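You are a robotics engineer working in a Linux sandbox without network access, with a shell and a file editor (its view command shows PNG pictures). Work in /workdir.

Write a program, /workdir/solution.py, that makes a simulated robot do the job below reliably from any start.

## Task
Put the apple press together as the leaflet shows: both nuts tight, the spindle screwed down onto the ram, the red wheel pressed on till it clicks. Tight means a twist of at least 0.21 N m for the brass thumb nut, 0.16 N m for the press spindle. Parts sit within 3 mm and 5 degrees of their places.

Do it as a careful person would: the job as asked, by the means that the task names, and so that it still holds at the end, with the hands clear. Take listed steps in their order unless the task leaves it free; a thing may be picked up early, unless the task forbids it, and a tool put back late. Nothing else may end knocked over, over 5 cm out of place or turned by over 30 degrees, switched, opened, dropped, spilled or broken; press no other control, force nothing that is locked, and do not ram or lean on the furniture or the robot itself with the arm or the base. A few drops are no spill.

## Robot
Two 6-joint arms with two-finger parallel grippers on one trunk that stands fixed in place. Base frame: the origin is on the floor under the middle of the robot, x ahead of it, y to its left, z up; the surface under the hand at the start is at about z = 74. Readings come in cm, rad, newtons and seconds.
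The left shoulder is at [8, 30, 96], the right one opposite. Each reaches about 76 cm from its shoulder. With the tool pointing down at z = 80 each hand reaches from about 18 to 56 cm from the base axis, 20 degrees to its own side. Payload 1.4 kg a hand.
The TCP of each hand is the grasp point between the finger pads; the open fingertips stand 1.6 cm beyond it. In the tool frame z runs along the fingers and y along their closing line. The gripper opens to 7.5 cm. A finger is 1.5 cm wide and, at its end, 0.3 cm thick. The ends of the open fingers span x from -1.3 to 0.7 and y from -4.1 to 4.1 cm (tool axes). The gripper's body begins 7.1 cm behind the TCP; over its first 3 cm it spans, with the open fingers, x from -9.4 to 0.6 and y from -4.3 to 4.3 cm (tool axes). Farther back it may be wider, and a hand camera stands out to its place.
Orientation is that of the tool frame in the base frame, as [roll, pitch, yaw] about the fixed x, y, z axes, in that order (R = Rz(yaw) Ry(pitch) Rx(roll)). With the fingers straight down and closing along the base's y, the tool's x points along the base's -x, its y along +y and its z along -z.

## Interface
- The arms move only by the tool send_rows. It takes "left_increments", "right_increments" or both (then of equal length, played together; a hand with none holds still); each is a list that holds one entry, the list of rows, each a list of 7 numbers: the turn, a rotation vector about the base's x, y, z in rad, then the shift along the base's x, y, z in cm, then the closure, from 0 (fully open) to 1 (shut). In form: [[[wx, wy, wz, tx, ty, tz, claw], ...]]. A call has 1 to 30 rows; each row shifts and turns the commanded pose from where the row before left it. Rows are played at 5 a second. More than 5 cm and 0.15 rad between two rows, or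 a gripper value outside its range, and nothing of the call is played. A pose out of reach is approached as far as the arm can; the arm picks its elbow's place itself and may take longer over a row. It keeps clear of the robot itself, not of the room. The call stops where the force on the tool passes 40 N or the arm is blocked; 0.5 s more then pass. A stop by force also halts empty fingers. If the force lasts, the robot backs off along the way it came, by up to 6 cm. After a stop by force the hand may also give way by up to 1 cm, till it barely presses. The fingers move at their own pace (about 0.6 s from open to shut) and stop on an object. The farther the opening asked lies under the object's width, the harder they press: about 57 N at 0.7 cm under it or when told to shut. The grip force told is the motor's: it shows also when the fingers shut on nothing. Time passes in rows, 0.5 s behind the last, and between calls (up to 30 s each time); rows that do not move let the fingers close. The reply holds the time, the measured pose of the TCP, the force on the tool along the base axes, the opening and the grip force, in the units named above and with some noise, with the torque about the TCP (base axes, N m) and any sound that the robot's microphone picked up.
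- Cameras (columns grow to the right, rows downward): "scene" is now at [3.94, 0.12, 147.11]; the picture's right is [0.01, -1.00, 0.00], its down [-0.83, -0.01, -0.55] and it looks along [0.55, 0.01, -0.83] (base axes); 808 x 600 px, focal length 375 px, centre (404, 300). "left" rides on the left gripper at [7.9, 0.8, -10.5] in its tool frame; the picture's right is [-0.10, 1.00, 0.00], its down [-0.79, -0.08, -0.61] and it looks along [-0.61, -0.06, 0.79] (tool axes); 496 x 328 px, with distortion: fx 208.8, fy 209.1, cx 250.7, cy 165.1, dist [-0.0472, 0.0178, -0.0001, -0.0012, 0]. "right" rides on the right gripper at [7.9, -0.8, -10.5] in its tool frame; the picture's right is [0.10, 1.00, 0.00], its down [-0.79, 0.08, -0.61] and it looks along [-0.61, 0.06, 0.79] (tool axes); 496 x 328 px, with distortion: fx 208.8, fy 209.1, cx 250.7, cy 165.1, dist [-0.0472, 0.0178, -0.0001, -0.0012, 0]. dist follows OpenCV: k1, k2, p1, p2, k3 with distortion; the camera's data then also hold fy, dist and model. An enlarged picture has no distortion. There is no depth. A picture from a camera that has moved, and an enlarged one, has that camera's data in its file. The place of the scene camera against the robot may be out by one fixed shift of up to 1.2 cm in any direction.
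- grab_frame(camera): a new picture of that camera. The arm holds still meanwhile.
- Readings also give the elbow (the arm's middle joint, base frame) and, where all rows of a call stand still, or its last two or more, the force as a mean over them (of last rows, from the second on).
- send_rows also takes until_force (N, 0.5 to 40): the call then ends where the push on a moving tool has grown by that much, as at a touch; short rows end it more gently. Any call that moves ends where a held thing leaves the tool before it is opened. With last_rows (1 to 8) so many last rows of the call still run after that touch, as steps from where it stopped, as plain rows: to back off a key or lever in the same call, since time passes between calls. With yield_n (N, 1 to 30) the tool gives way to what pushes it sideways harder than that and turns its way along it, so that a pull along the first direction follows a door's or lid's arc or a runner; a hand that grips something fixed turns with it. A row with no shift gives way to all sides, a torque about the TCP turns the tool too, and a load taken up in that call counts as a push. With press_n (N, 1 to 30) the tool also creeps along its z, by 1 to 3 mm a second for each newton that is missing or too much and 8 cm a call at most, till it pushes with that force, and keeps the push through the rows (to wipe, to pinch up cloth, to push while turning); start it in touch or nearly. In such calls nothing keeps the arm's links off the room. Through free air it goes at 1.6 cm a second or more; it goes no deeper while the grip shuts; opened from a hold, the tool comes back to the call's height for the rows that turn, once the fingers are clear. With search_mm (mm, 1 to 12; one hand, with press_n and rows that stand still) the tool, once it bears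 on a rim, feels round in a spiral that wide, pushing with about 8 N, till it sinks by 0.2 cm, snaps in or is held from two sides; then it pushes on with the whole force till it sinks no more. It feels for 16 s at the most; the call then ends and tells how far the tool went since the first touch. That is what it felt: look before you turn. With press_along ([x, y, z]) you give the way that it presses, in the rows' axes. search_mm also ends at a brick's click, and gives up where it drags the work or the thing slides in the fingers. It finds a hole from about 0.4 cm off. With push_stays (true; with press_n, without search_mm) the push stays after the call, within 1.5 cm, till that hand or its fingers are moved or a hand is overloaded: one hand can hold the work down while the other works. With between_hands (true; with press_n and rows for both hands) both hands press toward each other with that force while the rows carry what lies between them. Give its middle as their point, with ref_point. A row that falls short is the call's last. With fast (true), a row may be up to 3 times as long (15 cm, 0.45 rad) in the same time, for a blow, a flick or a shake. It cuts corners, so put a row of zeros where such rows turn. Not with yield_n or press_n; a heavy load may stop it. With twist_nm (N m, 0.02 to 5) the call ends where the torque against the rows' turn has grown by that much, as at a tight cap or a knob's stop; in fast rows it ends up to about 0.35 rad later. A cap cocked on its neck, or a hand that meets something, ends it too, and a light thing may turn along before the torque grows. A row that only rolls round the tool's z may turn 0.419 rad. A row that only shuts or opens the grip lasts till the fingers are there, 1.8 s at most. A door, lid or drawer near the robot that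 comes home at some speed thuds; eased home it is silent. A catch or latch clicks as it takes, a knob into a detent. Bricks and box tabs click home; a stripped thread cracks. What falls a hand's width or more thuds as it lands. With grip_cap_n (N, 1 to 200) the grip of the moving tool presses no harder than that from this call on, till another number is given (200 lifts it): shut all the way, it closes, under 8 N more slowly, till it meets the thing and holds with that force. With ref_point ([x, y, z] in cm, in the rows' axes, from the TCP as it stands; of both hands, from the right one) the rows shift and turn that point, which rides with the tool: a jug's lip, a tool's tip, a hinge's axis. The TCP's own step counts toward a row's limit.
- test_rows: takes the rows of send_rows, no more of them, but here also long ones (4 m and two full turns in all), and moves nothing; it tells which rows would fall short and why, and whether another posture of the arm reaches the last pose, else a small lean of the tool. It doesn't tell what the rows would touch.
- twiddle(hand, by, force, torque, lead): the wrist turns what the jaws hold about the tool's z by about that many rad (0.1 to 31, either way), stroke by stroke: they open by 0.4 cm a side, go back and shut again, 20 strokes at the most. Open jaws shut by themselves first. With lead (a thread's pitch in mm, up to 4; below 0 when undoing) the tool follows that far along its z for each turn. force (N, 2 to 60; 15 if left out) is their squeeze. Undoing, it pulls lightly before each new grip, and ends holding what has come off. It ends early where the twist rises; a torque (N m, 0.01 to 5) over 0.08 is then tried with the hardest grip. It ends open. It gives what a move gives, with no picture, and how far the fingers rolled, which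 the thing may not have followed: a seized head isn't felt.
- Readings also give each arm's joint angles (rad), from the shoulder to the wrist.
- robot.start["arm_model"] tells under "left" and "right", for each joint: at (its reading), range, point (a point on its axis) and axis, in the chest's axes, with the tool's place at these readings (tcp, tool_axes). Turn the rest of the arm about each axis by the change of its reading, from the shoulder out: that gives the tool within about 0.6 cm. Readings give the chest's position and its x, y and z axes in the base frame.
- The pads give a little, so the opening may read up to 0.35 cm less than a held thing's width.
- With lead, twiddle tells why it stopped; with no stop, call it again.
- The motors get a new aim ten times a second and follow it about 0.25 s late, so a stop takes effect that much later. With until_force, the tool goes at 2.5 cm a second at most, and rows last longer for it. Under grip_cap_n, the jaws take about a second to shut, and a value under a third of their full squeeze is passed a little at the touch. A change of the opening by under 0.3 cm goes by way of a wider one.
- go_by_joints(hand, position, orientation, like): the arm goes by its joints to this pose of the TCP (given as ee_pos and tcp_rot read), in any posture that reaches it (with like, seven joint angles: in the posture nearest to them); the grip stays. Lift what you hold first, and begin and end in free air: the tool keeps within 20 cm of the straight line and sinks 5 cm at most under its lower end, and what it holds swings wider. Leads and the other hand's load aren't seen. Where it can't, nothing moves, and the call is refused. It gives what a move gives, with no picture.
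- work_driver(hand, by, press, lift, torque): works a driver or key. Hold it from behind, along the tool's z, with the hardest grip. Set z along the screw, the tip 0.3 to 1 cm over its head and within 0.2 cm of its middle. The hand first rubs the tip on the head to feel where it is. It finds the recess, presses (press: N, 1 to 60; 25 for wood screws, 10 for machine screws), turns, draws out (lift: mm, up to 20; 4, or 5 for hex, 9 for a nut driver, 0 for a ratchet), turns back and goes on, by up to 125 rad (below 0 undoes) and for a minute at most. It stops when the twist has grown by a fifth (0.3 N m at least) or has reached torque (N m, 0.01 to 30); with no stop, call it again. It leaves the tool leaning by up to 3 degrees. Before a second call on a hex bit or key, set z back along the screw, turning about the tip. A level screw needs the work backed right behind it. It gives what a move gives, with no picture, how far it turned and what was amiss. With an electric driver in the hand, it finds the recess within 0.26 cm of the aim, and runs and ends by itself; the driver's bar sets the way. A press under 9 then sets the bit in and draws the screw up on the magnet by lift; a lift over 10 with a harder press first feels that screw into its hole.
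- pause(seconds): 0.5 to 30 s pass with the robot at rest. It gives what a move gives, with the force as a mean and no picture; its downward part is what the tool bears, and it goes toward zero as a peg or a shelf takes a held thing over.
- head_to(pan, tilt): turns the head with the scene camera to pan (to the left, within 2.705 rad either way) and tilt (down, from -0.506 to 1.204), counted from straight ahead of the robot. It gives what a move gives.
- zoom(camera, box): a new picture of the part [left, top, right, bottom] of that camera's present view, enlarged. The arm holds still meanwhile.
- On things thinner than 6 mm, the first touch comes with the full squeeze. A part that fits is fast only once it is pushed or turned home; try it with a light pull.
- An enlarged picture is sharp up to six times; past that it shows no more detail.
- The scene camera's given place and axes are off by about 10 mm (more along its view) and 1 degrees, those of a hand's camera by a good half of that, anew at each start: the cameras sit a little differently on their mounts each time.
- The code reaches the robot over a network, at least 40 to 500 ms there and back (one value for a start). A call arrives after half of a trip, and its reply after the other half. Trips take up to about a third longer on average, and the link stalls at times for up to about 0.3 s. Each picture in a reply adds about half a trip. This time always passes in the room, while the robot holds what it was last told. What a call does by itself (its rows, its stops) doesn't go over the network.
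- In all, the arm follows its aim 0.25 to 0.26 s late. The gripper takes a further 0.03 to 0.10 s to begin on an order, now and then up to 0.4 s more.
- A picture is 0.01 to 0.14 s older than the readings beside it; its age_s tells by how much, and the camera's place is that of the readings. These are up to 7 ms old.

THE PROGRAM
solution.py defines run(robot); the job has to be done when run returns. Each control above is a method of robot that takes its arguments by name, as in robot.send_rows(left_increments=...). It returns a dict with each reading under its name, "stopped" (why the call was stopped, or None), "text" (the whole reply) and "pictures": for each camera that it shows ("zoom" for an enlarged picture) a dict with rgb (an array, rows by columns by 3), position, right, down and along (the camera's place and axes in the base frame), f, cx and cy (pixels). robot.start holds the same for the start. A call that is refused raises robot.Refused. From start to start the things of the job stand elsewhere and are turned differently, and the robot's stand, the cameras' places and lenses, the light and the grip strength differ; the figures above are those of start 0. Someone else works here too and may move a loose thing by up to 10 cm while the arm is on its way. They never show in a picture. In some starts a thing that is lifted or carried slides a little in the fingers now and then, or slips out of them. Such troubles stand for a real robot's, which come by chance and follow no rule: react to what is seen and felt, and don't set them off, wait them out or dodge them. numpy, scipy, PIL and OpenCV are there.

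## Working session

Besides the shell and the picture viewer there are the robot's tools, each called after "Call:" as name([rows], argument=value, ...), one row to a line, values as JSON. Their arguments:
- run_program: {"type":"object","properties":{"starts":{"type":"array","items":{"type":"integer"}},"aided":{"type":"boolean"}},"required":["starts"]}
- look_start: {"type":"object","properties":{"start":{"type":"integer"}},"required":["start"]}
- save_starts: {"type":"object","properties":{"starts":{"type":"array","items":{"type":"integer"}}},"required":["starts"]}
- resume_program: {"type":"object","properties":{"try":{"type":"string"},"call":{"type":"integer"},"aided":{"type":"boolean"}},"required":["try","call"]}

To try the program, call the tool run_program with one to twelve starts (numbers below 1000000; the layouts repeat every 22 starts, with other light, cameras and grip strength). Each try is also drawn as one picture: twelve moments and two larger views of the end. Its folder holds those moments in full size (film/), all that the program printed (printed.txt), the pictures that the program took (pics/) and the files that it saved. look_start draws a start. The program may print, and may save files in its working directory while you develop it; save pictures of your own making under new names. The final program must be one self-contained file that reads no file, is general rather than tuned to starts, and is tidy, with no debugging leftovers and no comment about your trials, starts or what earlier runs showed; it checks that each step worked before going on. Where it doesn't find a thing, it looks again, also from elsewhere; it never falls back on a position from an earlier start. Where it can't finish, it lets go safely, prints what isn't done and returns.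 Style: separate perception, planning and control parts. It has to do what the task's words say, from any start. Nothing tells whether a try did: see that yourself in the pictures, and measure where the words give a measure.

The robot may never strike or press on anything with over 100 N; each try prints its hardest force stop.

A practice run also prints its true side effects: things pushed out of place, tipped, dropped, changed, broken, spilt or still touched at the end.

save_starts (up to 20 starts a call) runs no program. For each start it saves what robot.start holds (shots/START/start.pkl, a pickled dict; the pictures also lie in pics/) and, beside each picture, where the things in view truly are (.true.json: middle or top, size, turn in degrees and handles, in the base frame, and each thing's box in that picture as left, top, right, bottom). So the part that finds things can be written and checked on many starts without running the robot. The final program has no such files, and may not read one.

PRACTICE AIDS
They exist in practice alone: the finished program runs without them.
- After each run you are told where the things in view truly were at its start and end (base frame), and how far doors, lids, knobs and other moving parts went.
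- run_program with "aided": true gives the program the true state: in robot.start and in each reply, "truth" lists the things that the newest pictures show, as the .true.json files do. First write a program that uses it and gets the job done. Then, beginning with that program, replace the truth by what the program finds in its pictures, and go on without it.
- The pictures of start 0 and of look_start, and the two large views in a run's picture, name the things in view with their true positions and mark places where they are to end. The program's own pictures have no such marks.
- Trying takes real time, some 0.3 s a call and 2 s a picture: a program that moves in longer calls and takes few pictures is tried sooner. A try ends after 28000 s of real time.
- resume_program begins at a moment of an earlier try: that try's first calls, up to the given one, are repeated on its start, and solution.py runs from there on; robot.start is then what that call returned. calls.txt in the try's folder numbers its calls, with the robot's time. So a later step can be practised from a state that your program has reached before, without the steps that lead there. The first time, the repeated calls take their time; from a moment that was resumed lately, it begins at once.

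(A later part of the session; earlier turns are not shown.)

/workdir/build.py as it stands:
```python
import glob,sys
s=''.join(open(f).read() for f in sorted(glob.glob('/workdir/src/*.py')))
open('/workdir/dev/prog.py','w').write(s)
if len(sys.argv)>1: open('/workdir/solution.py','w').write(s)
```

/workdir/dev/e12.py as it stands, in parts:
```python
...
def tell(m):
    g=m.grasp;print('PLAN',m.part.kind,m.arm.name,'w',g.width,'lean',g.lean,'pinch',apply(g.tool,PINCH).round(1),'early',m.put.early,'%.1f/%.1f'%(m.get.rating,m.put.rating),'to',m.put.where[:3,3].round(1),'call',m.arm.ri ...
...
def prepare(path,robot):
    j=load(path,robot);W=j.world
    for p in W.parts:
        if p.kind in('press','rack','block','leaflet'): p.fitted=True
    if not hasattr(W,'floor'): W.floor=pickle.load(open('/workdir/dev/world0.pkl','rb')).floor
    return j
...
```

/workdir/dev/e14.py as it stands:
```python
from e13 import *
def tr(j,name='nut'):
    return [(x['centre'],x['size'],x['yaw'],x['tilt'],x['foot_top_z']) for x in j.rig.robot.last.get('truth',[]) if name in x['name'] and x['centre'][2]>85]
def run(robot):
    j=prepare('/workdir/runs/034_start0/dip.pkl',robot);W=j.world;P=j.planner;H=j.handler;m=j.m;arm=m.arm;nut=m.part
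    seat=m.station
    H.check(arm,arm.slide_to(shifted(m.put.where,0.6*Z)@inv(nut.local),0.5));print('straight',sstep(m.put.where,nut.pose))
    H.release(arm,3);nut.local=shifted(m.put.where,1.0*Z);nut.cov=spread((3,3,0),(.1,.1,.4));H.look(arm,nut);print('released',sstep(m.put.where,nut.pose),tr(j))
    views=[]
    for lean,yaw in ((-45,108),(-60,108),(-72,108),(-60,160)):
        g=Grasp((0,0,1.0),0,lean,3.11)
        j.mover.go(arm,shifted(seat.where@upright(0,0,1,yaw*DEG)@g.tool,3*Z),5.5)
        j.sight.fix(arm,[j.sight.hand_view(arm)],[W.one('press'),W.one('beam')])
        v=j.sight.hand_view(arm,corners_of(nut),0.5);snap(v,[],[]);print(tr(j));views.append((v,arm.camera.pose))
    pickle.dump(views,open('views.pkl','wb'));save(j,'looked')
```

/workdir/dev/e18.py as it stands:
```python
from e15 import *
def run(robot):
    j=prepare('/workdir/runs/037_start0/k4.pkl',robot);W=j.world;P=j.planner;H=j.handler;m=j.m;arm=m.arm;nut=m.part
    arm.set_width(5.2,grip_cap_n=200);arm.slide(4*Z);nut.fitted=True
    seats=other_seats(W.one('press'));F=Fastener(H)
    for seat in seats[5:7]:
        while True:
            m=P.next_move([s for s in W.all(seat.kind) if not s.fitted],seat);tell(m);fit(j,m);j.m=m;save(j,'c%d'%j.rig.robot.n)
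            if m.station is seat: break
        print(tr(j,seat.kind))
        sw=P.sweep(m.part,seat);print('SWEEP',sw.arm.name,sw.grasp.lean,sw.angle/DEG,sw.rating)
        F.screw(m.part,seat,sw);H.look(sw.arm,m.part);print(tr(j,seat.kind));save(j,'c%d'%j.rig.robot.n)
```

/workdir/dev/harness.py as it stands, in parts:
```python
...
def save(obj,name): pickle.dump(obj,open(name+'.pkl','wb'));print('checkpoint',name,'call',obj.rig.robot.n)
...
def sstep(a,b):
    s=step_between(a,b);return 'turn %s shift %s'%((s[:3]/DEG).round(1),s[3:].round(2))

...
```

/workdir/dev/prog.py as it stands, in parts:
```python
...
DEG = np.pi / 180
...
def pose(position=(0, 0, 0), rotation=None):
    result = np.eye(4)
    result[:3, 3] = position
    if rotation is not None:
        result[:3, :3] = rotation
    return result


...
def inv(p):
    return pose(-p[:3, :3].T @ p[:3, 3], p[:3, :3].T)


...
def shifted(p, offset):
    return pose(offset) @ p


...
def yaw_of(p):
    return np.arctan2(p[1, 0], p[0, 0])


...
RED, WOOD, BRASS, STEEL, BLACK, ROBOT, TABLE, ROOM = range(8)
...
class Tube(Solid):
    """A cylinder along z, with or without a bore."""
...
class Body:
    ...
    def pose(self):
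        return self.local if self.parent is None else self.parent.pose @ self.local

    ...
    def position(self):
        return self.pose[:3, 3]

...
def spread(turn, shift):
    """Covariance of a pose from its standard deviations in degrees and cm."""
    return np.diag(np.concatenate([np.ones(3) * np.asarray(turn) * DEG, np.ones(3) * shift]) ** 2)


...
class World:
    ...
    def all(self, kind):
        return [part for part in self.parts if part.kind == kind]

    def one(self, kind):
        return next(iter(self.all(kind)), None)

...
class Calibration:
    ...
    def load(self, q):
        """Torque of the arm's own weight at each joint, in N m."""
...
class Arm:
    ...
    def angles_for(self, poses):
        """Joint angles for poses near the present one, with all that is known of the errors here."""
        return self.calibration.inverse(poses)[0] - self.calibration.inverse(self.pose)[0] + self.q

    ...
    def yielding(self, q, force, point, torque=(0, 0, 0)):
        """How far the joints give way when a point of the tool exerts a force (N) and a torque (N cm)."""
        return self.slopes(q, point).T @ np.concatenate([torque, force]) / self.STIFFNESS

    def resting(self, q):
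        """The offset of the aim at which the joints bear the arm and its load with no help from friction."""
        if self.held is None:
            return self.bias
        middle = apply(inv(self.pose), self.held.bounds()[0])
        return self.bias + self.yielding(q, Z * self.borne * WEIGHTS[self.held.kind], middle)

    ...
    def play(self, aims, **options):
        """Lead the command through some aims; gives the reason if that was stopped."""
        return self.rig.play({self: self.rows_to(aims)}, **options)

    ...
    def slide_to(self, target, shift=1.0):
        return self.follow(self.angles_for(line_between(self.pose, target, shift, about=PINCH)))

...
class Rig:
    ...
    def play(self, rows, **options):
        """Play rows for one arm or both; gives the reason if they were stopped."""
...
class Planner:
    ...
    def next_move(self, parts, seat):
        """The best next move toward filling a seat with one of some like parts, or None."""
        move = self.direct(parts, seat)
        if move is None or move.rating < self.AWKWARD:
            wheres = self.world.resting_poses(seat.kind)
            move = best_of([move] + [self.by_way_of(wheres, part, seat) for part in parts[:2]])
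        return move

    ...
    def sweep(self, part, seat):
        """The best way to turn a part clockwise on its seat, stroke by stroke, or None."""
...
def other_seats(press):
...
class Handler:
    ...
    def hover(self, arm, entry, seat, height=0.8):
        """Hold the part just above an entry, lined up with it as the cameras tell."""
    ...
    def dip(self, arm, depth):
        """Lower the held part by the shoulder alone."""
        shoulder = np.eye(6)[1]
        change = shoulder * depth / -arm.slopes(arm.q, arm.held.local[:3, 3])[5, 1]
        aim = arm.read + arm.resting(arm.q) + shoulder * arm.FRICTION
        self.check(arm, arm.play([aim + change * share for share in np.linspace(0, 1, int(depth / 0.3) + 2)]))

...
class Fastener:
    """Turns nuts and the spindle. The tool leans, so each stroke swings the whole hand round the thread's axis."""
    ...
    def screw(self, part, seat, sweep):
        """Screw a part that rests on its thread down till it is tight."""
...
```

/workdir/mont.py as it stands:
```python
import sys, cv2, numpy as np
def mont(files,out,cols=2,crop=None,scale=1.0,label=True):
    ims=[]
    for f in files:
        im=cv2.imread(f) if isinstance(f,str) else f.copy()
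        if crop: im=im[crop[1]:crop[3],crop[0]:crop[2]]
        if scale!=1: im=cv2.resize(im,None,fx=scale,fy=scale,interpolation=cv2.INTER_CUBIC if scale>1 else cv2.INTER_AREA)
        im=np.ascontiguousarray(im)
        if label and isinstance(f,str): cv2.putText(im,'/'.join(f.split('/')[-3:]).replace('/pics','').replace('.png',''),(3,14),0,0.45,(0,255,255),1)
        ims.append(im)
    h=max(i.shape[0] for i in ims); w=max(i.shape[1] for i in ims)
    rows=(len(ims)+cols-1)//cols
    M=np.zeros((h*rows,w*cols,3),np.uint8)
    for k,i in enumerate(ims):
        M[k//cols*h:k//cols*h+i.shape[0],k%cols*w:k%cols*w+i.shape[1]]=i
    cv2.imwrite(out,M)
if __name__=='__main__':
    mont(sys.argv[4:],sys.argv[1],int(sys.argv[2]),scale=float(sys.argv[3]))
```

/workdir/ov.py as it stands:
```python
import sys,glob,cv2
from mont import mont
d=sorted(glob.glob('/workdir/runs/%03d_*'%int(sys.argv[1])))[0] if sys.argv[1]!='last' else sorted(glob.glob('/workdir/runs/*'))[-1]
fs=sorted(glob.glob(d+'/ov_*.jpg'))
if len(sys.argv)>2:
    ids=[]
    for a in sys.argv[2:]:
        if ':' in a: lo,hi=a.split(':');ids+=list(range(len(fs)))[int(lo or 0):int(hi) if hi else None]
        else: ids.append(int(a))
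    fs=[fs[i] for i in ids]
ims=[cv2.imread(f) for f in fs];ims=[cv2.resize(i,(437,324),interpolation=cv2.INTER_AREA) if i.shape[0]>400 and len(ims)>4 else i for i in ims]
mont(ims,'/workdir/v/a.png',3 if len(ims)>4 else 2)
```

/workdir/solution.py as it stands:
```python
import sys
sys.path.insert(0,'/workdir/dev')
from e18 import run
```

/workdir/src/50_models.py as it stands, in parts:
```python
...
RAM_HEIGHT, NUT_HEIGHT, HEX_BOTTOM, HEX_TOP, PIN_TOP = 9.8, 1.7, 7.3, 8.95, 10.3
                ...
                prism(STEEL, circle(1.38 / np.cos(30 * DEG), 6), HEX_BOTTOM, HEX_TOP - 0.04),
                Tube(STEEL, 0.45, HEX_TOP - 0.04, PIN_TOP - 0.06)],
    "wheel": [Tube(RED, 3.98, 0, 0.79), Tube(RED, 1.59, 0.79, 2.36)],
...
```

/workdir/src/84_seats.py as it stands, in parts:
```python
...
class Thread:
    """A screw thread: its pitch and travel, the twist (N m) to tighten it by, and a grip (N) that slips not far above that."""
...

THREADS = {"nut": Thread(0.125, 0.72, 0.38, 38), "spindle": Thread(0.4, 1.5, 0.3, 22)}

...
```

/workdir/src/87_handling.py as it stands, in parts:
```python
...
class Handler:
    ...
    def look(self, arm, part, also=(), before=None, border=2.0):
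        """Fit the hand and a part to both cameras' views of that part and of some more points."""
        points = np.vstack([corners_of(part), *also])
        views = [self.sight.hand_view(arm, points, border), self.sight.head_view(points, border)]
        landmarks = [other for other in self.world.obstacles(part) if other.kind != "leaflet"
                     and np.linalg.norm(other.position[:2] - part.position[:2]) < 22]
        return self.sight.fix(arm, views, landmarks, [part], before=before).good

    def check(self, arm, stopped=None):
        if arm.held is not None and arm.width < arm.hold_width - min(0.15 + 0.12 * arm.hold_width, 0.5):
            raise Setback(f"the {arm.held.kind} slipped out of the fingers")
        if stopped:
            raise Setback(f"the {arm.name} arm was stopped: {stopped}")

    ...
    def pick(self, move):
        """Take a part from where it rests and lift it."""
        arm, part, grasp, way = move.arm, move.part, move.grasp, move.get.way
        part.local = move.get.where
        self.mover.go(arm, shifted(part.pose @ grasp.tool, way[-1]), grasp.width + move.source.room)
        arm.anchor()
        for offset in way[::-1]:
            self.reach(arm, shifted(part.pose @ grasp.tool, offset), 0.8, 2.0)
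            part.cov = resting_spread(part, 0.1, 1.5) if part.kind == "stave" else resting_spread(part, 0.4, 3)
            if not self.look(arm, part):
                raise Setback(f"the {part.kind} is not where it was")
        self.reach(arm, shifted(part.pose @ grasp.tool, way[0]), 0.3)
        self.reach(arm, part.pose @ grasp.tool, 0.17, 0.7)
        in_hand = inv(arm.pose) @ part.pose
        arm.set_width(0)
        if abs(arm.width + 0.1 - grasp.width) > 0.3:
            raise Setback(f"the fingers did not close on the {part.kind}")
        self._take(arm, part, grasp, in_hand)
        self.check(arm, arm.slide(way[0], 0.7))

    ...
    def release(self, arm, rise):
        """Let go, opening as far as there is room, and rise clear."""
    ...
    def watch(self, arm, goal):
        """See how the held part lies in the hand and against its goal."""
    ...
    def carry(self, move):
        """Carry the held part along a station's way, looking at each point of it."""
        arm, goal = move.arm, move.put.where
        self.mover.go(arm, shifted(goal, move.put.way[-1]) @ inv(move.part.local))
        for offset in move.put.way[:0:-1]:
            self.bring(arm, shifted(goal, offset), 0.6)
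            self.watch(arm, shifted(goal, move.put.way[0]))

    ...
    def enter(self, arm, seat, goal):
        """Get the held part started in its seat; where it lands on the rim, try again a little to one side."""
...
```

View /workdir/runs/041_start0/film.png

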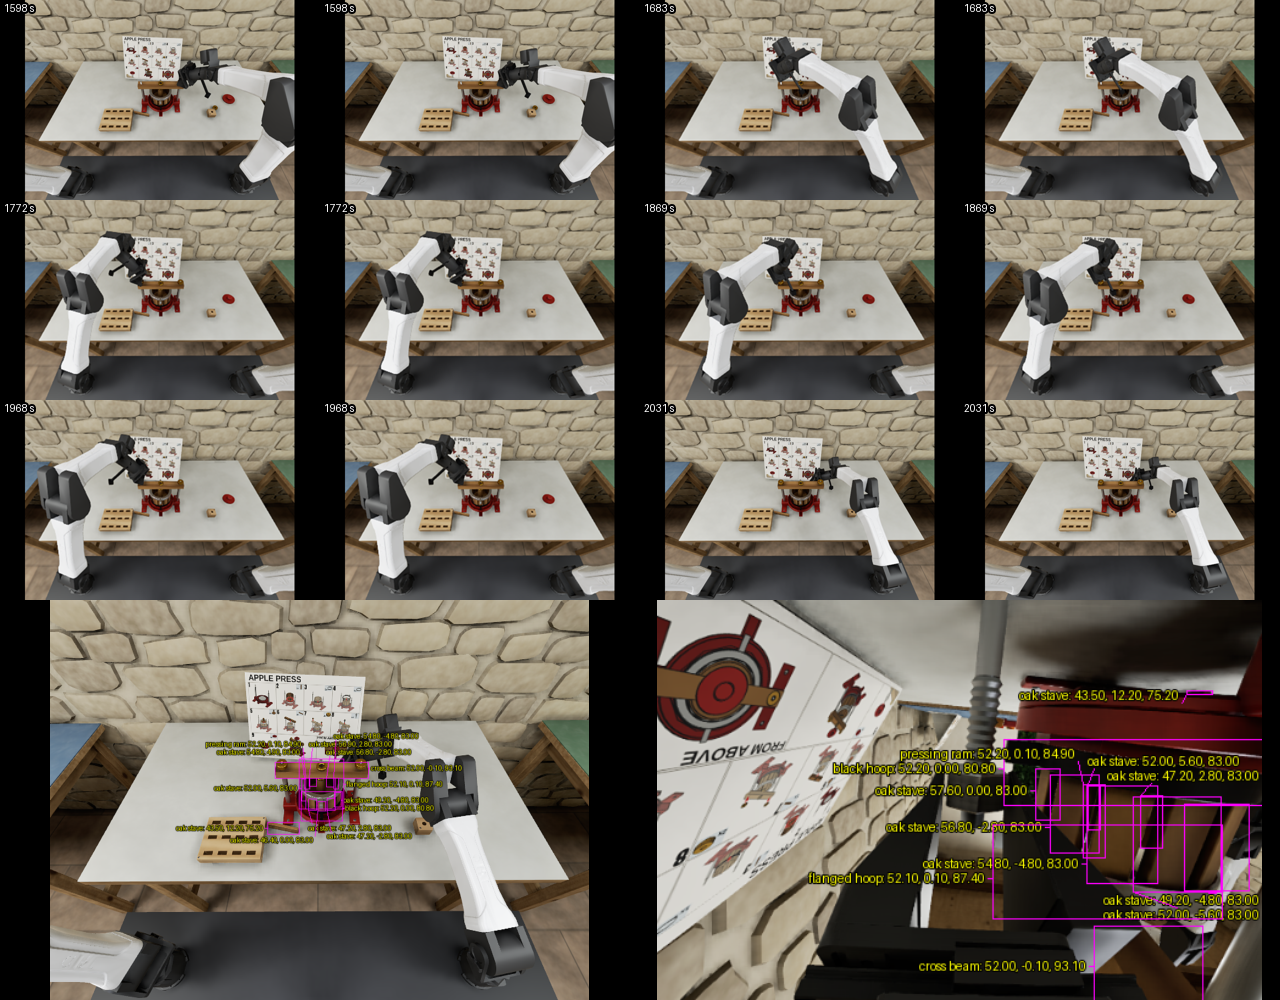

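```bash
cd /workdir; tail -5 runs/041_start0/calls.txt | cut -c1-600; python3 ov.py 41 36 37; python3 - <<'E'
import json
for n in (0,1):
  for x in json.load(open('/workdir/shots/%d/pics/000_scene.true.json'%n)): 
    print(x) if 'stave' not in str(x) else 0
E
```

```text
1122 2020.1 s send_rows
1123 2023.1 s send_rows
1124 2026.1 s send_rows
1125 2029.1 s send_rows
1126 2030.8 s send_rows
time_s
things
time_s
things
```

View /workdir/v/a.png

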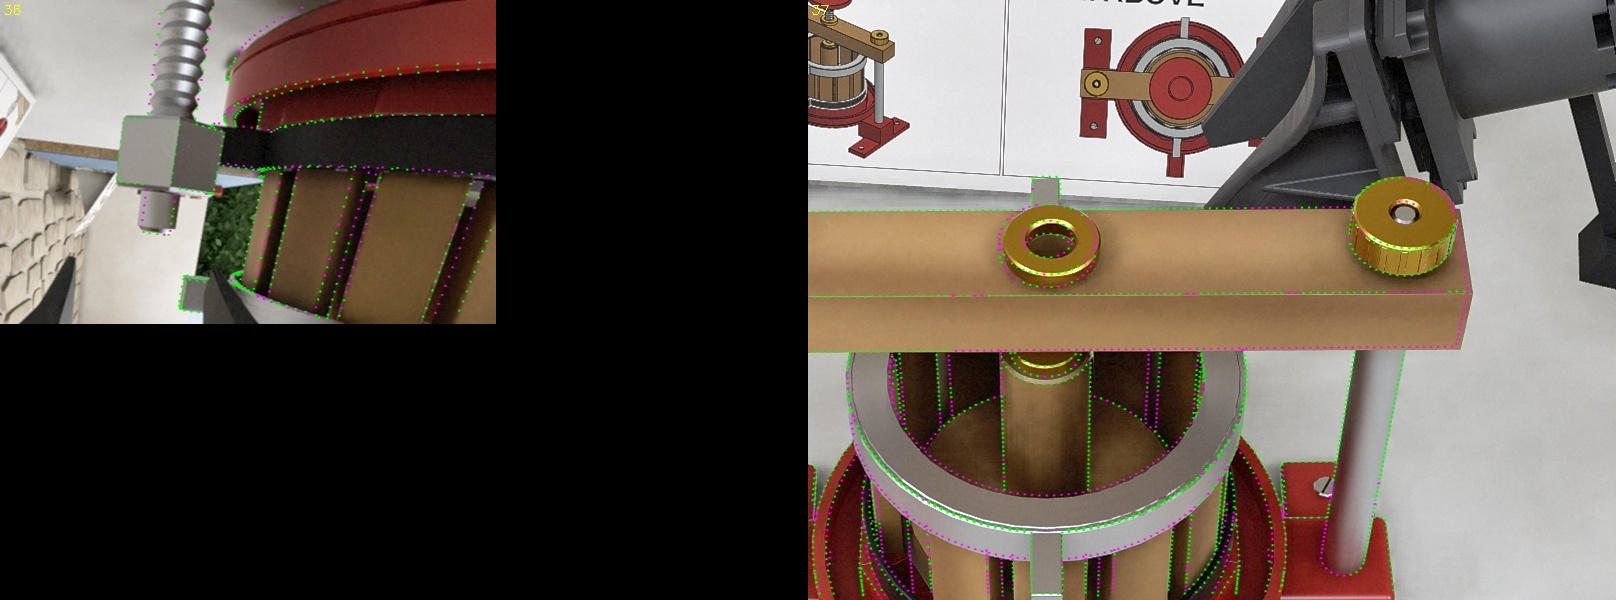

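```bash
cd /workdir; python3 - <<'E'
def sub(f,a,b,c=1):
    s=open(f).read();assert a in s,(f,a);open(f,'w').write(s.replace(a,b,c))
sub('src/87_handling.py','''        if abs(arm.width + 0.1 - grasp.width) > 0.3:
''','''        print('   closed',arm.width,grasp.width)
        if abs(arm.width + 0.1 - grasp.width) > (0.6 if part.kind == "spindle" else 0.3):
''')
sub('src/50_models.py','Tube(STEEL, 0.45, HEX_TOP','Tube(STEEL, 0.5, HEX_TOP')
E
python3 build.py
cat > dev/e19.py <<'E'
from e15 import *
def tr(j,name):
    return [(x['centre'],x['size'],x['yaw'],x['tilt'],x['foot_top_z']) for x in j.rig.robot.last.get('truth',[]) if name in x['name']]
def run(robot):
    j=prepare('/workdir/runs/041_start0/c1114.pkl',robot);W=j.world;P=j.planner;H=j.handler
    seats=other_seats(W.one('press'));F=Fastener(H)
    for seat in seats[6:7]:
        while True:
            m=P.next_move([s for s in W.all(seat.kind) if not s.fitted],seat);tell(m);j.m=m
            arm,goal,part=m.arm,m.put.where,m.part
            H.pick(m);H.watch(arm,goal);print(tr(j,'screw'),part.pose[:3,3],yaw_of(part.pose)/DEG);H.carry(m);print(tr(j,'screw'),part.pose[:3,3],yaw_of(part.pose)/DEG)
            H.enter(arm,seat,goal);save(j,'entered')
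            for h in (3,2.5,2,1.5,1,.5):
                H.check(arm,arm.slide_to(shifted(goal,h*Z)@inv(part.local),0.5));print(h,sstep(goal,part.pose),arm.force)
                if part.position[2]-goal[2,3]>h+0.6: break
            H.watch(arm,goal);print(sstep(goal,part.pose),tr(j,'screw'));save(j,'lowered')
            H.release(arm,4);part.cov=spread((1.5,1.5,5),(.15,.15,.6));ok=H.look(arm,part);print('RESULT',ok,sstep(goal,part.pose),tr(j,'screw'));save(j,'released')
            break
E
echo "import sys
sys.path.insert(0,'/workdir/dev')
from e19 import run" > solution.py
```

```text
(no output)
```

Call:
resume_program(try="041_start0", call=1114, aided=true)

```text
start 0: the program ran to its end; ended at 2051 s after 32 calls; force stops 0; side effects: none; picture: runs/042_start0/film.png
truly, at the start (base frame, cm): oak stave middle [34.3, 33.3, 79.6], turned -90.0 degrees; oak stave middle [34.3, 29.1, 79.6], turned -90.0 degrees; oak stave middle [34.3, 24.9, 79.6], turned -90.0 degrees; oak stave middle [34.3, 20.7, 79.6], turned -90.0 degrees; oak stave middle [39.5, 33.3, 79.6], turned -90.0 degrees; oak stave middle [39.5, 29.1, 79.6], turned -90.0 degrees; oak stave middle [39.5, 24.9, 79.6], turned -90.0 degrees; oak stave middle [39.5, 20.7, 79.6], turned -90.0 degrees; oak stave middle [44.7, 33.3, 79.6], turned -90.0 degrees; oak stave middle [44.7, 29.1, 79.6], turned -90.0 degrees; oak stave middle [44.7, 24.9, 79.6], turned -90.0 degrees; oak stave middle [44.7, 20.7, 79.6], turned -90.0 degrees; black hoop middle [58.7, 24.9, 74.8], turned 89.0 degrees; flanged hoop middle [63.2, -29.2, 74.8], turned 173.0 degrees; pressing ram middle [40.4, -19.7, 78.9], turned 99.0 degrees; cross beam middle [30.8, -25.8, 75.6], turned -90.0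 degrees
truly, at the end (base frame, cm): oak stave middle [47.2, 2.8, 83.0], turned -120.0 degrees; oak stave middle [52.0, 5.6, 83.0], turned 180.0 degrees; oak stave middle [49.2, -4.8, 83.0], turned 150.0 degrees; oak stave middle [52.0, -5.6, 83.0], turned -180.0 degrees; oak stave middle [56.8, -2.8, 83.0], turned -120.0 degrees; oak stave middle [54.8, 4.9, 83.0], turned -30.0 degrees; oak stave middle [56.9, 2.8, 83.0], turned -60.0 degrees; oak stave middle [47.2, -2.8, 83.0], turned 120.0 degrees; oak stave middle [54.8, -4.8, 83.0], turned -150.0 degrees; oak stave middle [46.4, 0.0, 83.0], turned -90.0 degrees; oak stave middle [43.5, 12.2, 75.2], turned 175.0 degrees; black hoop middle [52.2, 0.0, 80.8], turned 0.0 degrees; flanged hoop middle [52.1, 0.1, 87.4], turned 180.0 degrees; pressing ram middle [52.2, 0.1, 84.9], turned 111.0 degrees; cross beam middle [52.0, -0.1, 93.1], turned -90.0 degrees; brass thumb nut middle [52.0, -10.8, 94.9], turned 62.0 degrees
```

```bash
cd /workdir; cut -c1-230 runs/042_start0/log.txt; python3 ov.py 42 2:
```

```text
PLAN spindle right w 2.76 lean -70 pinch [0. 0. 8.] early 1.5 -0.2/-0.0 to [52.2 -0.1 89.8] call 1114
 fix 0 r ok press 0.88/479 spindle 0.90/89 | hand turn [-0.1 -0.1  0.2] shift [-0.05 -0.17  0.03] | turn [ 0.   0.  -0.4] shift [ 0.13 -0.18 -0.01] 0.5s
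   closed 3.14 2.76
   take turn [-0.1 -0.4 -0.2] shift [-0.16 -0.06  0.01] w 3.14 F [4.1 0.  1. ]
 fix 2 r ok press 0.84/347 spindle 0.97/171 | hand turn [-0.1  0.1  0. ] shift [ 0.04 -0.16 -0.25] | turn [-0.2  0.8  0. ] shift [-0.02  0.02 -0.04] 0.5s
[] [63.21 -6.39 76.9 ] 144.9039819348263
   reach 0 turn [ 0.4 -0.8 -0.1] shift [0.   0.02 0.36] lead [ 0.2  0.3  0.9 -1.2 -0.6  0.5] F [ 0.7 -0.4  2.1] w 3.14
 fix 4 r ok press 0.00/0 spindle 0.97/223 | hand turn [ 0.1 -0.1 -0. ] shift [-0.01 -0.13  0.03] | turn [-0.2 -0.5  0.3] shift [-0.03  0.03  0.01] 0.3s
[] [52.11 -0.22 96.9 ] 120.01601419792571
   reach 3 turn [ 0.1 -0.2  0. ] shift [-0.06  0.06  0.08] lead [ 0.1  0.4  0.7 -0.5 -0.1  0.1] F [-0.4  0.8  0.7] w 3.14
 fix 6 r ok press 0.83/24 spindle 0.97/225 | hand turn [-0. -0.  0.] shift [-0.08  0.04 -0.04] | turn [-0.1 -0.1  0.2] shift [-0.02  0.03  0.04] 0.3s
   before dip [ 0.04 -0.  ] [ 0.06 -0.11 -0.02] h 0.68
   after dip [0.2  0.11 2.19] [ 1.48 -3.07  0.18]
checkpoint entered call 1134
3 turn [-0.7  1.  -0. ] shift [-0.19 -0.06  2.32] [ 9.7  5.1 -0.8]
2.5 turn [-0.4  0.6  0. ] shift [-0.09 -0.06  2.11] [ 1.2  0.6 -3.2]
2 turn [-0.2  0.4 -0. ] shift [-0.1  -0.06  1.92] [ 3.9  2.4 -0.5]
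1.5 turn [ 0.1 -0.1 -0. ] shift [0.01 0.03 1.7 ] [-4.1 -3.2  1.1]
1 turn [ 0.5 -0.3  0.3] shift [0.02 0.12 1.68] [-1.5 -0.7  4.3]
 fix 8 r ok press 0.93/195 spindle 0.95/166 | hand turn [ 0.2 -0.  -0. ] shift [ 0.11 -0.12  0.04] | turn [-0.2  1.   0.3] shift [ 0.08  0.05 -0.16] 0.3s
turn [-0.1  0.2  0.3] shift [ 0.02 -0.11  1.69] []
checkpoint lowered call 1141
 fix 10 r ok press 0.94/189 spindle 0.92/163 | hand turn [ 0.  -0.1  0. ] shift [ 0.01 -0.04  0.05] | turn [0.1 0.1 0.3] shift [-0.04 -0.01  0.03] 0.3s
RESULT True turn [-0.1  0.3  0.6] shift [-0.02 -0.12  1.72] []
checkpoint released call 1146
```

View /workdir/v/a.png

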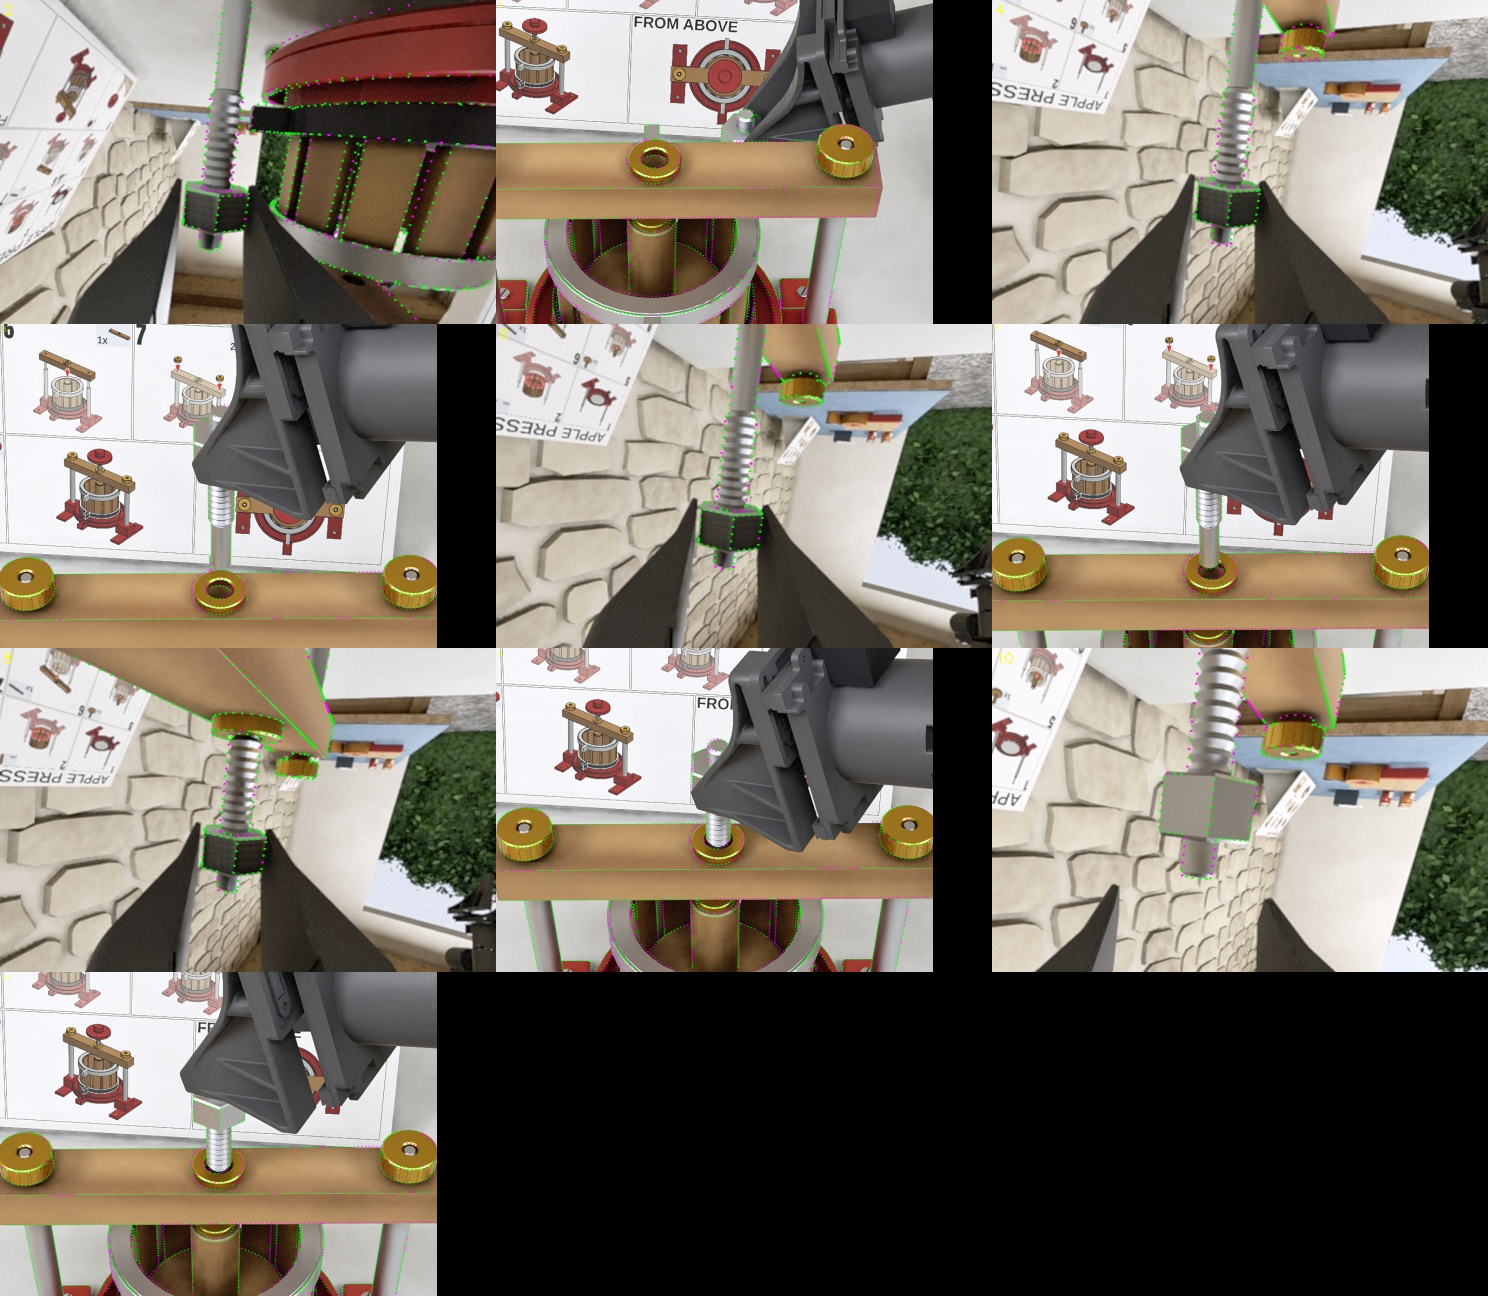

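```bash
cd /workdir; python3 - <<'E'
def sub(f,a,b,c=1):
    s=open(f).read();assert a in s,(f,a);open(f,'w').write(s.replace(a,b,c))
sub('src/84_seats.py','Thread(0.4, 1.5, 0.3, 22)','Thread(0.4, 1.7, 0.3, 26)')
sub('src/50_models.py','Tube(STEEL, 0.5, HEX_TOP','Tube(STEEL, 0.55, HEX_TOP')
E
python3 build.py
cat > dev/e20.py <<'E'
from e19 import *
def run(robot):
    j=prepare('/workdir/runs/042_start0/released.pkl',robot);W=j.world;P=j.planner;H=j.handler
    seats=other_seats(W.one('press'));F=Fastener(H);seat=seats[6];part=j.m.part;part.fitted=True
    sw=P.sweep(part,seat);print('SWEEP',sw.arm.name,sw.grasp.lean,sw.angle/DEG,sw.rating)
    F.screw(part,seat,sw);H.look(sw.arm,part);print(sstep(seat.where,part.pose),[x for x in j.rig.robot.last['truth'] if 'stave' not in x['name']]);save(j,'screwed')
    seat=seats[7];seat.where[2,3]=part.position[2]+HEX_TOP
    m=P.next_move([s for s in W.all(seat.kind) if not s.fitted],seat);tell(m);j.m=m
    arm,goal,part=m.arm,m.put.where,m.part
    H.pick(m);H.carry(m);H.hover(arm,shifted(goal,seat.depth*Z),seat);save(j,'hover')
    H.dip(arm,3.5);print(sstep(goal,part.pose));H.watch(arm,goal);print(sstep(goal,part.pose),tr(j,'wheel'));save(j,'dipped')
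E
sed -i 's/e19/e20/' solution.py
```

```text
(no output)
```

Call:
resume_program(try="042_start0", call=1146, aided=true)

```text
start 0: the program ran to its end; ended at 2311 s after 126 calls; force stops 0; side effects: press wheel is still touched; picture: runs/043_start0/film.png
truly, at the start (base frame, cm): oak stave middle [34.3, 33.3, 79.6], turned -90.0 degrees; oak stave middle [34.3, 29.1, 79.6], turned -90.0 degrees; oak stave middle [34.3, 24.9, 79.6], turned -90.0 degrees; oak stave middle [34.3, 20.7, 79.6], turned -90.0 degrees; oak stave middle [39.5, 33.3, 79.6], turned -90.0 degrees; oak stave middle [39.5, 29.1, 79.6], turned -90.0 degrees; oak stave middle [39.5, 24.9, 79.6], turned -90.0 degrees; oak stave middle [39.5, 20.7, 79.6], turned -90.0 degrees; oak stave middle [44.7, 33.3, 79.6], turned -90.0 degrees; oak stave middle [44.7, 29.1, 79.6], turned -90.0 degrees; oak stave middle [44.7, 24.9, 79.6], turned -90.0 degrees; oak stave middle [44.7, 20.7, 79.6], turned -90.0 degrees; black hoop middle [58.7, 24.9, 74.8], turned 89.0 degrees; flanged hoop middle [63.2, -29.2, 74.8], turned 173.0 degrees; pressing ram middle [40.4, -19.7, 78.9], turned 99.0 degrees; cross beam middle [30.8, -25.8, 75.6], turned -90.0 degrees
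truly, at the end (base frame, cm): oak stave middle [47.2, 2.8, 83.0], turned -120.0 degrees; oak stave middle [52.0, 5.6, 83.0], turned 180.0 degrees; oak stave middle [49.2, -4.8, 83.0], turned 150.0 degrees; oak stave middle [52.0, -5.6, 83.0], turned -180.0 degrees; oak stave middle [56.8, -2.8, 83.0], turned -120.0 degrees; oak stave middle [57.6, 0.0, 83.0], turned -90.0 degrees; oak stave middle [54.8, 4.9, 83.0], turned -30.0 degrees; oak stave middle [56.9, 2.8, 83.0], turned -60.0 degrees; oak stave middle [47.2, -2.8, 83.0], turned 120.0 degrees; oak stave middle [54.8, -4.8, 83.0], turned -150.0 degrees; oak stave middle [46.4, 0.0, 83.0], turned -90.0 degrees; oak stave middle [43.5, 12.2, 75.2], turned 175.0 degrees; black hoop middle [52.2, 0.0, 80.8], turned 0.0 degrees; flanged hoop middle [52.1, 0.1, 87.4], turned 180.0 degrees; pressing ram middle [52.2, 0.1, 84.9], turned 111.0 degrees; cross beam middle [52.0, -0.1, 93.1], turned -90.0 degrees
```

```bash
cd /workdir; cut -c1-200 runs/043_start0/log.txt; python3 ov.py 43 -8 -7 -6 -5 -4 -3 -2 -1
```

```text
SWEEP left -50 100.0 1.4966514806008138
 fix 0 l ok press 0.98/104 spindle 0.95/209 | hand turn [0.1 0.1 0. ] shift [0.08 0.03 0.05] | turn [ 0.  -0.4  1.1] shift [-0.08  0.02  0.11] 0.4s
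  stroke 0 height 1.83 yaw 122
     99 Tz 0.12 [-7.9  2.4  0. ] w 3.01 27.8 [0.1  0.07 7.76]
     99 Tz 0.09 [-5.9  1.  -0.2] w 3.14 22.3 [ 0.1  -0.03  7.94]
     99 Tz 0.11 [-13.8   3.1   0. ] w 2.75 22.1 [0.14 0.06 7.9 ]
 fix 2 l ok press 0.96/155 spindle 0.99/101 | hand turn [-0.1 -0.1  0. ] shift [ 0.12 -0.02  0.04] | turn [0.  0.1 2.2] shift [ 0.03 -0.02 -0.05] 0.4s
  stroke 3 height 1.45 yaw -174
     99 Tz 0.05 [ 1.6 -1.4  0.6] w 3.07 27.6 [0.06 0.03 8.1 ]
     100 Tz 0.10 [-15.1   5.   -0.1] w 3.07 21.8 [0.09 0.02 7.94]
     99 Tz 0.13 [-10.9   2.5  -0.2] w 2.75 22.6 [0.11 0.07 7.94]
 fix 4 l ok press 0.92/168 spindle 0.97/78 | hand turn [ 0. -0.  0.] shift [ 0.11 -0.05  0.03] | turn [ 0.   0.1 -0.9] shift [ 0.01 -0.   -0.05] 0.4s
  stroke 6 height 1.06 yaw -113
     99 Tz 0.14 [-9.8  2.7 -0.1] w 3.1 27.7 [ 0.07 -0.03  7.84]
     100 Tz 0.13 [-10.3   2.    0.7] w 3.07 27.4 [0.11 0.04 7.93]
     100 Tz 0.16 [-11.9   2.9   0.4] w 2.75 21.7 [ 0.1  -0.05  7.96]
 fix 6 l ok press 0.90/183 spindle 0.97/69 | hand turn [-0.1 -0.1  0.1] shift [ 0.13 -0.04  0.07] | turn [-0.   0.  -1.8] shift [ 0.01 -0.    0.03] 0.4s
  stroke 9 height 0.76 yaw -53
     99 Tz 0.05 [-1.1  1.   0.4] w 3.1 27.9 [-0.   -0.09  7.99]
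     100 Tz 0.12 [-10.    1.7   0.5] w 3.07 27.3 [ 0.07 -0.02  7.97]
     100 Tz 0.10 [-10.1   3.6   0.2] w 2.75 22.5 [ 0.06 -0.08  7.89]
 fix 8 l ok press 0.89/196 spindle 0.89/62 | hand turn [0.1 0.1 0.1] shift [ 0.06 -0.07 -0.02] | turn [ 0.   0.  -0.7] shift [ 0.06 -0.    0.03] 0.4s
  stroke 12 height 0.46 yaw 7
     100 Tz 0.14 [-10.6   2.5   0.4] w 3.1 27.9 [0.01 0.11 7.98]
     100 Tz 0.13 [-12.7   3.5   0. ] w 3.07 27.0 [0.03 0.01 7.94]
 fix 10 l ok press 0.89/201 spindle 0.93/86 | hand turn [-0.1 -0.   0.1] shift [0.13 0.   0.04] | turn [ 0.  -0.1  0.9] shift [ 0.03  0.01 -0.03] 0.4s
  stroke 14 height 0.22 yaw 169
     100 Tz 0.04 [-6.9  0.8 -0.1] w 2.82 26.3 [ 0.05 -0.58  7.97]
 fix 12 l ok press 0.87/203 spindle 0.84/64 | hand turn [0.  0.  0.1] shift [ 0.11 -0.07  0.01] | turn [ 0.1 -0.  -7.8] shift [0.04 0.01 0.03] 0.4s
  stroke 15 height 0.13 yaw 61
     3 Tz 0.52 [ 6.  -8.   4.2] w 3.07 24.2 [0.08 0.03 8.11]
 fix 14 l ok press 0.87/220 spindle 0.95/188 | hand turn [0.1 0.1 0.1] shift [0.02 0.   0.03] | turn [-0.1 -0.3  2.6] shift [-0.03 -0.    0.02] 0.3s
turn [-0.2 -0.4 60.6] shift [ 0.05 -0.1   0.15] [{'name': 'black hoop', 'centre': [52.2, 0.0, 80.8], 'size': [18.0, 13.3, 1.6], 'yaw': 0.0, 'tilt': 0, 'foot_top_z': [80.0, 81.6]}, {'name': 'flanged ho
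checkpoint screwed call 1247
PLAN wheel right w 3.18 lean -40 pinch [0.  0.  1.6] early 0.0 -0.1/-0.2 to [52.2 -0.1 98.9] call 1247
 fix 16 r ok block 0.85/88 wheel 0.99/290 | hand turn [0.1 0.  0. ] shift [-0.02  0.06 -0.09] | turn [0. 0. 0.] shift [ 0. -0.  0.] 0.1s
 fix 18 r ok block 0.84/81 wheel 0.99/360 | hand turn [0. 0. 0.] shift [-0.02  0.06  0.02] | turn [-0.  0.  0.] shift [-0.    0.01 -0.  ] 0.2s
   closed 3.1 3.18
   take turn [-0.1 -0.1  0. ] shift [0.14 0.04 0.11] w 3.1 F [-1.2  0.1  3.3]
   reach 0 turn [-0.2 -0.  -0. ] shift [-0.04  0.02 -0.27] lead [ 0.3  0.5  0.7 -0.3 -0.6  0.4] F [2.8 2.2 1.3] w 3.1
 fix 20 r ok press 1.00/7 wheel 0.87/366 | hand turn [ 0.  -0.1 -0.1] shift [-0.08 -0.04  0.01] | turn [-0.2  0.3  0.1] shift [ 0.03 -0.01 -0.04] 0.3s
   reach 3 turn [ 0.  -0.   0.1] shift [-0.01  0.13 -0.04] lead [ 0.1  0.7  0.4 -0.3 -0.   0.1] F [2.9 0.8 2. ] w 3.1
 fix 22 r ok press 0.88/21 wheel 0.90/370 | hand turn [-0.1 -0.1  0.1] shift [-0.05  0.07  0.03] | turn [-0.2 -0.1  0.2] shift [-0.   -0.    0.01] 0.4s
 fix 24 r ok press 0.89/16 wheel 0.88/361 | hand turn [-0.1 -0.   0. ] shift [-0.02  0.02  0.01] | turn [-0.2  0.   0.2] shift [ 0. -0. -0.] 0.4s
checkpoint hover call 1269
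turn [-0.9  1.1  0.1] shift [0.08 0.   0.97]
 fix 26 r ok press 0.94/44 wheel 0.88/358 | hand turn [ 0.  -0.1  0. ] shift [-0.01 -0.02  0.16] | turn [-0.2  0.2  0.2] shift [ 0.01 -0.01 -0.02] 0.4s
turn [-0.9  1.1  0.1] shift [ 0.06 -0.03  1.14] []
checkpoint dipped call 1272
```

View /workdir/v/a.png

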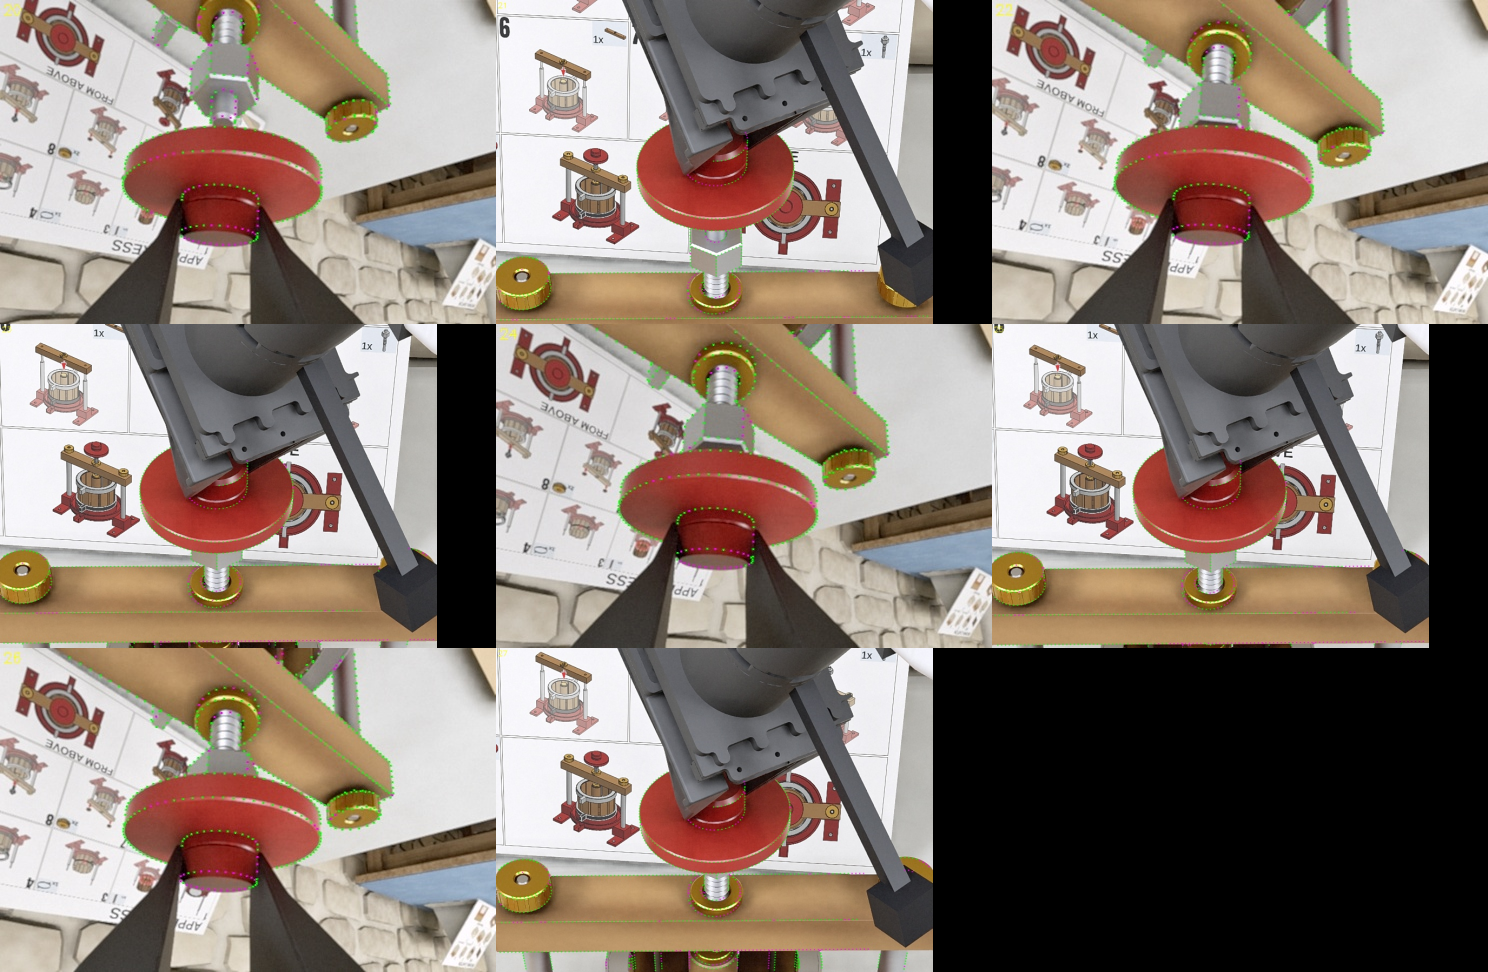

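```bash
cd /workdir; cat > dev/e21.py <<'E'
from e19 import *
def odd(j): return [l for l in j.rig.text.split('\n') if not l.startswith(('left','right','chest','head','time'))]
def run(robot):
    j=prepare('/workdir/runs/043_start0/dipped.pkl',robot);W=j.world;P=j.planner;H=j.handler;m=j.m
    arm,goal,part=m.arm,m.put.where,m.part
    print(j.rig.text)
    q=arm.angles_for(shifted(goal,0.5*Z)@inv(part.local))-arm.q+arm.read
    point=part.local[:3,3];last=0
    for f in (2,4,6,8,10,13,16,20,24,28,32):
        st=arm.play([q+arm.resting(q)+arm.yielding(q,-Z*g,point) for g in np.linspace(last,f,4)[1:]]+[q+arm.resting(q)+arm.yielding(q,-Z*f,point)]*2);last=f
        print(f,sstep(goal,part.pose),'F',arm.force,'T',arm.torque,'lead',(arm.lead/DEG).round(1),arm.width,st,odd(j),[k for k in j.rig.robot.last if 'sound' in k])
        if st or 'click' in j.rig.text: break
    print(j.rig.text);print(j.rig.robot.last.keys())
    H.watch(arm,goal);print(sstep(goal,part.pose))
    arm.play([q+arm.resting(q)+arm.yielding(q,-Z*g,point) for g in np.linspace(last,0,6)[1:]])
    H.watch(arm,goal);print(sstep(goal,part.pose))
    H.release(arm,4);part.cov=spread((1.5,1.5,0),(.15,.15,.6));ok=H.look(arm,part);print('RESULT',ok,sstep(goal,part.pose));save(j,'released')
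E
sed -i 's/e20/e21/' solution.py
```

```text
(no output)
```

Call:
resume_program(try="043_start0", call=1272, aided=true)

```text
start 0: the program ran to its end; ended at 2339 s after 20 calls; force stops 0; side effects: none; picture: runs/044_start0/film.png
truly, at the start (base frame, cm): oak stave middle [34.3, 33.3, 79.6], turned -90.0 degrees; oak stave middle [34.3, 29.1, 79.6], turned -90.0 degrees; oak stave middle [34.3, 24.9, 79.6], turned -90.0 degrees; oak stave middle [34.3, 20.7, 79.6], turned -90.0 degrees; oak stave middle [39.5, 33.3, 79.6], turned -90.0 degrees; oak stave middle [39.5, 29.1, 79.6], turned -90.0 degrees; oak stave middle [39.5, 24.9, 79.6], turned -90.0 degrees; oak stave middle [39.5, 20.7, 79.6], turned -90.0 degrees; oak stave middle [44.7, 33.3, 79.6], turned -90.0 degrees; oak stave middle [44.7, 29.1, 79.6], turned -90.0 degrees; oak stave middle [44.7, 24.9, 79.6], turned -90.0 degrees; oak stave middle [44.7, 20.7, 79.6], turned -90.0 degrees; black hoop middle [58.7, 24.9, 74.8], turned 89.0 degrees; flanged hoop middle [63.2, -29.2, 74.8], turned 173.0 degrees; pressing ram middle [40.4, -19.7, 78.9], turned 99.0 degrees; cross beam middle [30.8, -25.8, 75.6], turned -90.0 degrees
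truly, at the end (base frame, cm): oak stave middle [47.2, 2.8, 83.0], turned -120.0 degrees; oak stave middle [52.0, 5.6, 83.0], turned 180.0 degrees; oak stave middle [49.2, -4.8, 83.0], turned 150.0 degrees; oak stave middle [52.0, -5.6, 83.0], turned -180.0 degrees; oak stave middle [56.8, -2.8, 83.0], turned -120.0 degrees; oak stave middle [54.8, 4.9, 83.0], turned -30.0 degrees; oak stave middle [56.9, 2.8, 83.0], turned -60.0 degrees; oak stave middle [47.2, -2.8, 83.0], turned 120.0 degrees; oak stave middle [54.8, -4.8, 83.0], turned -150.0 degrees; oak stave middle [46.4, 0.0, 83.0], turned -90.0 degrees; oak stave middle [43.5, 12.2, 75.2], turned 175.0 degrees; black hoop middle [52.2, 0.0, 80.8], turned 0.0 degrees; flanged hoop middle [52.1, 0.1, 87.4], turned 180.0 degrees; pressing ram middle [52.2, 0.1, 84.9], turned 111.0 degrees; cross beam middle [52.0, -0.1, 93.1], turned -90.0 degrees; brass thumb nut middle [52.0, -10.8, 94.9], turned 62.0 degrees
```

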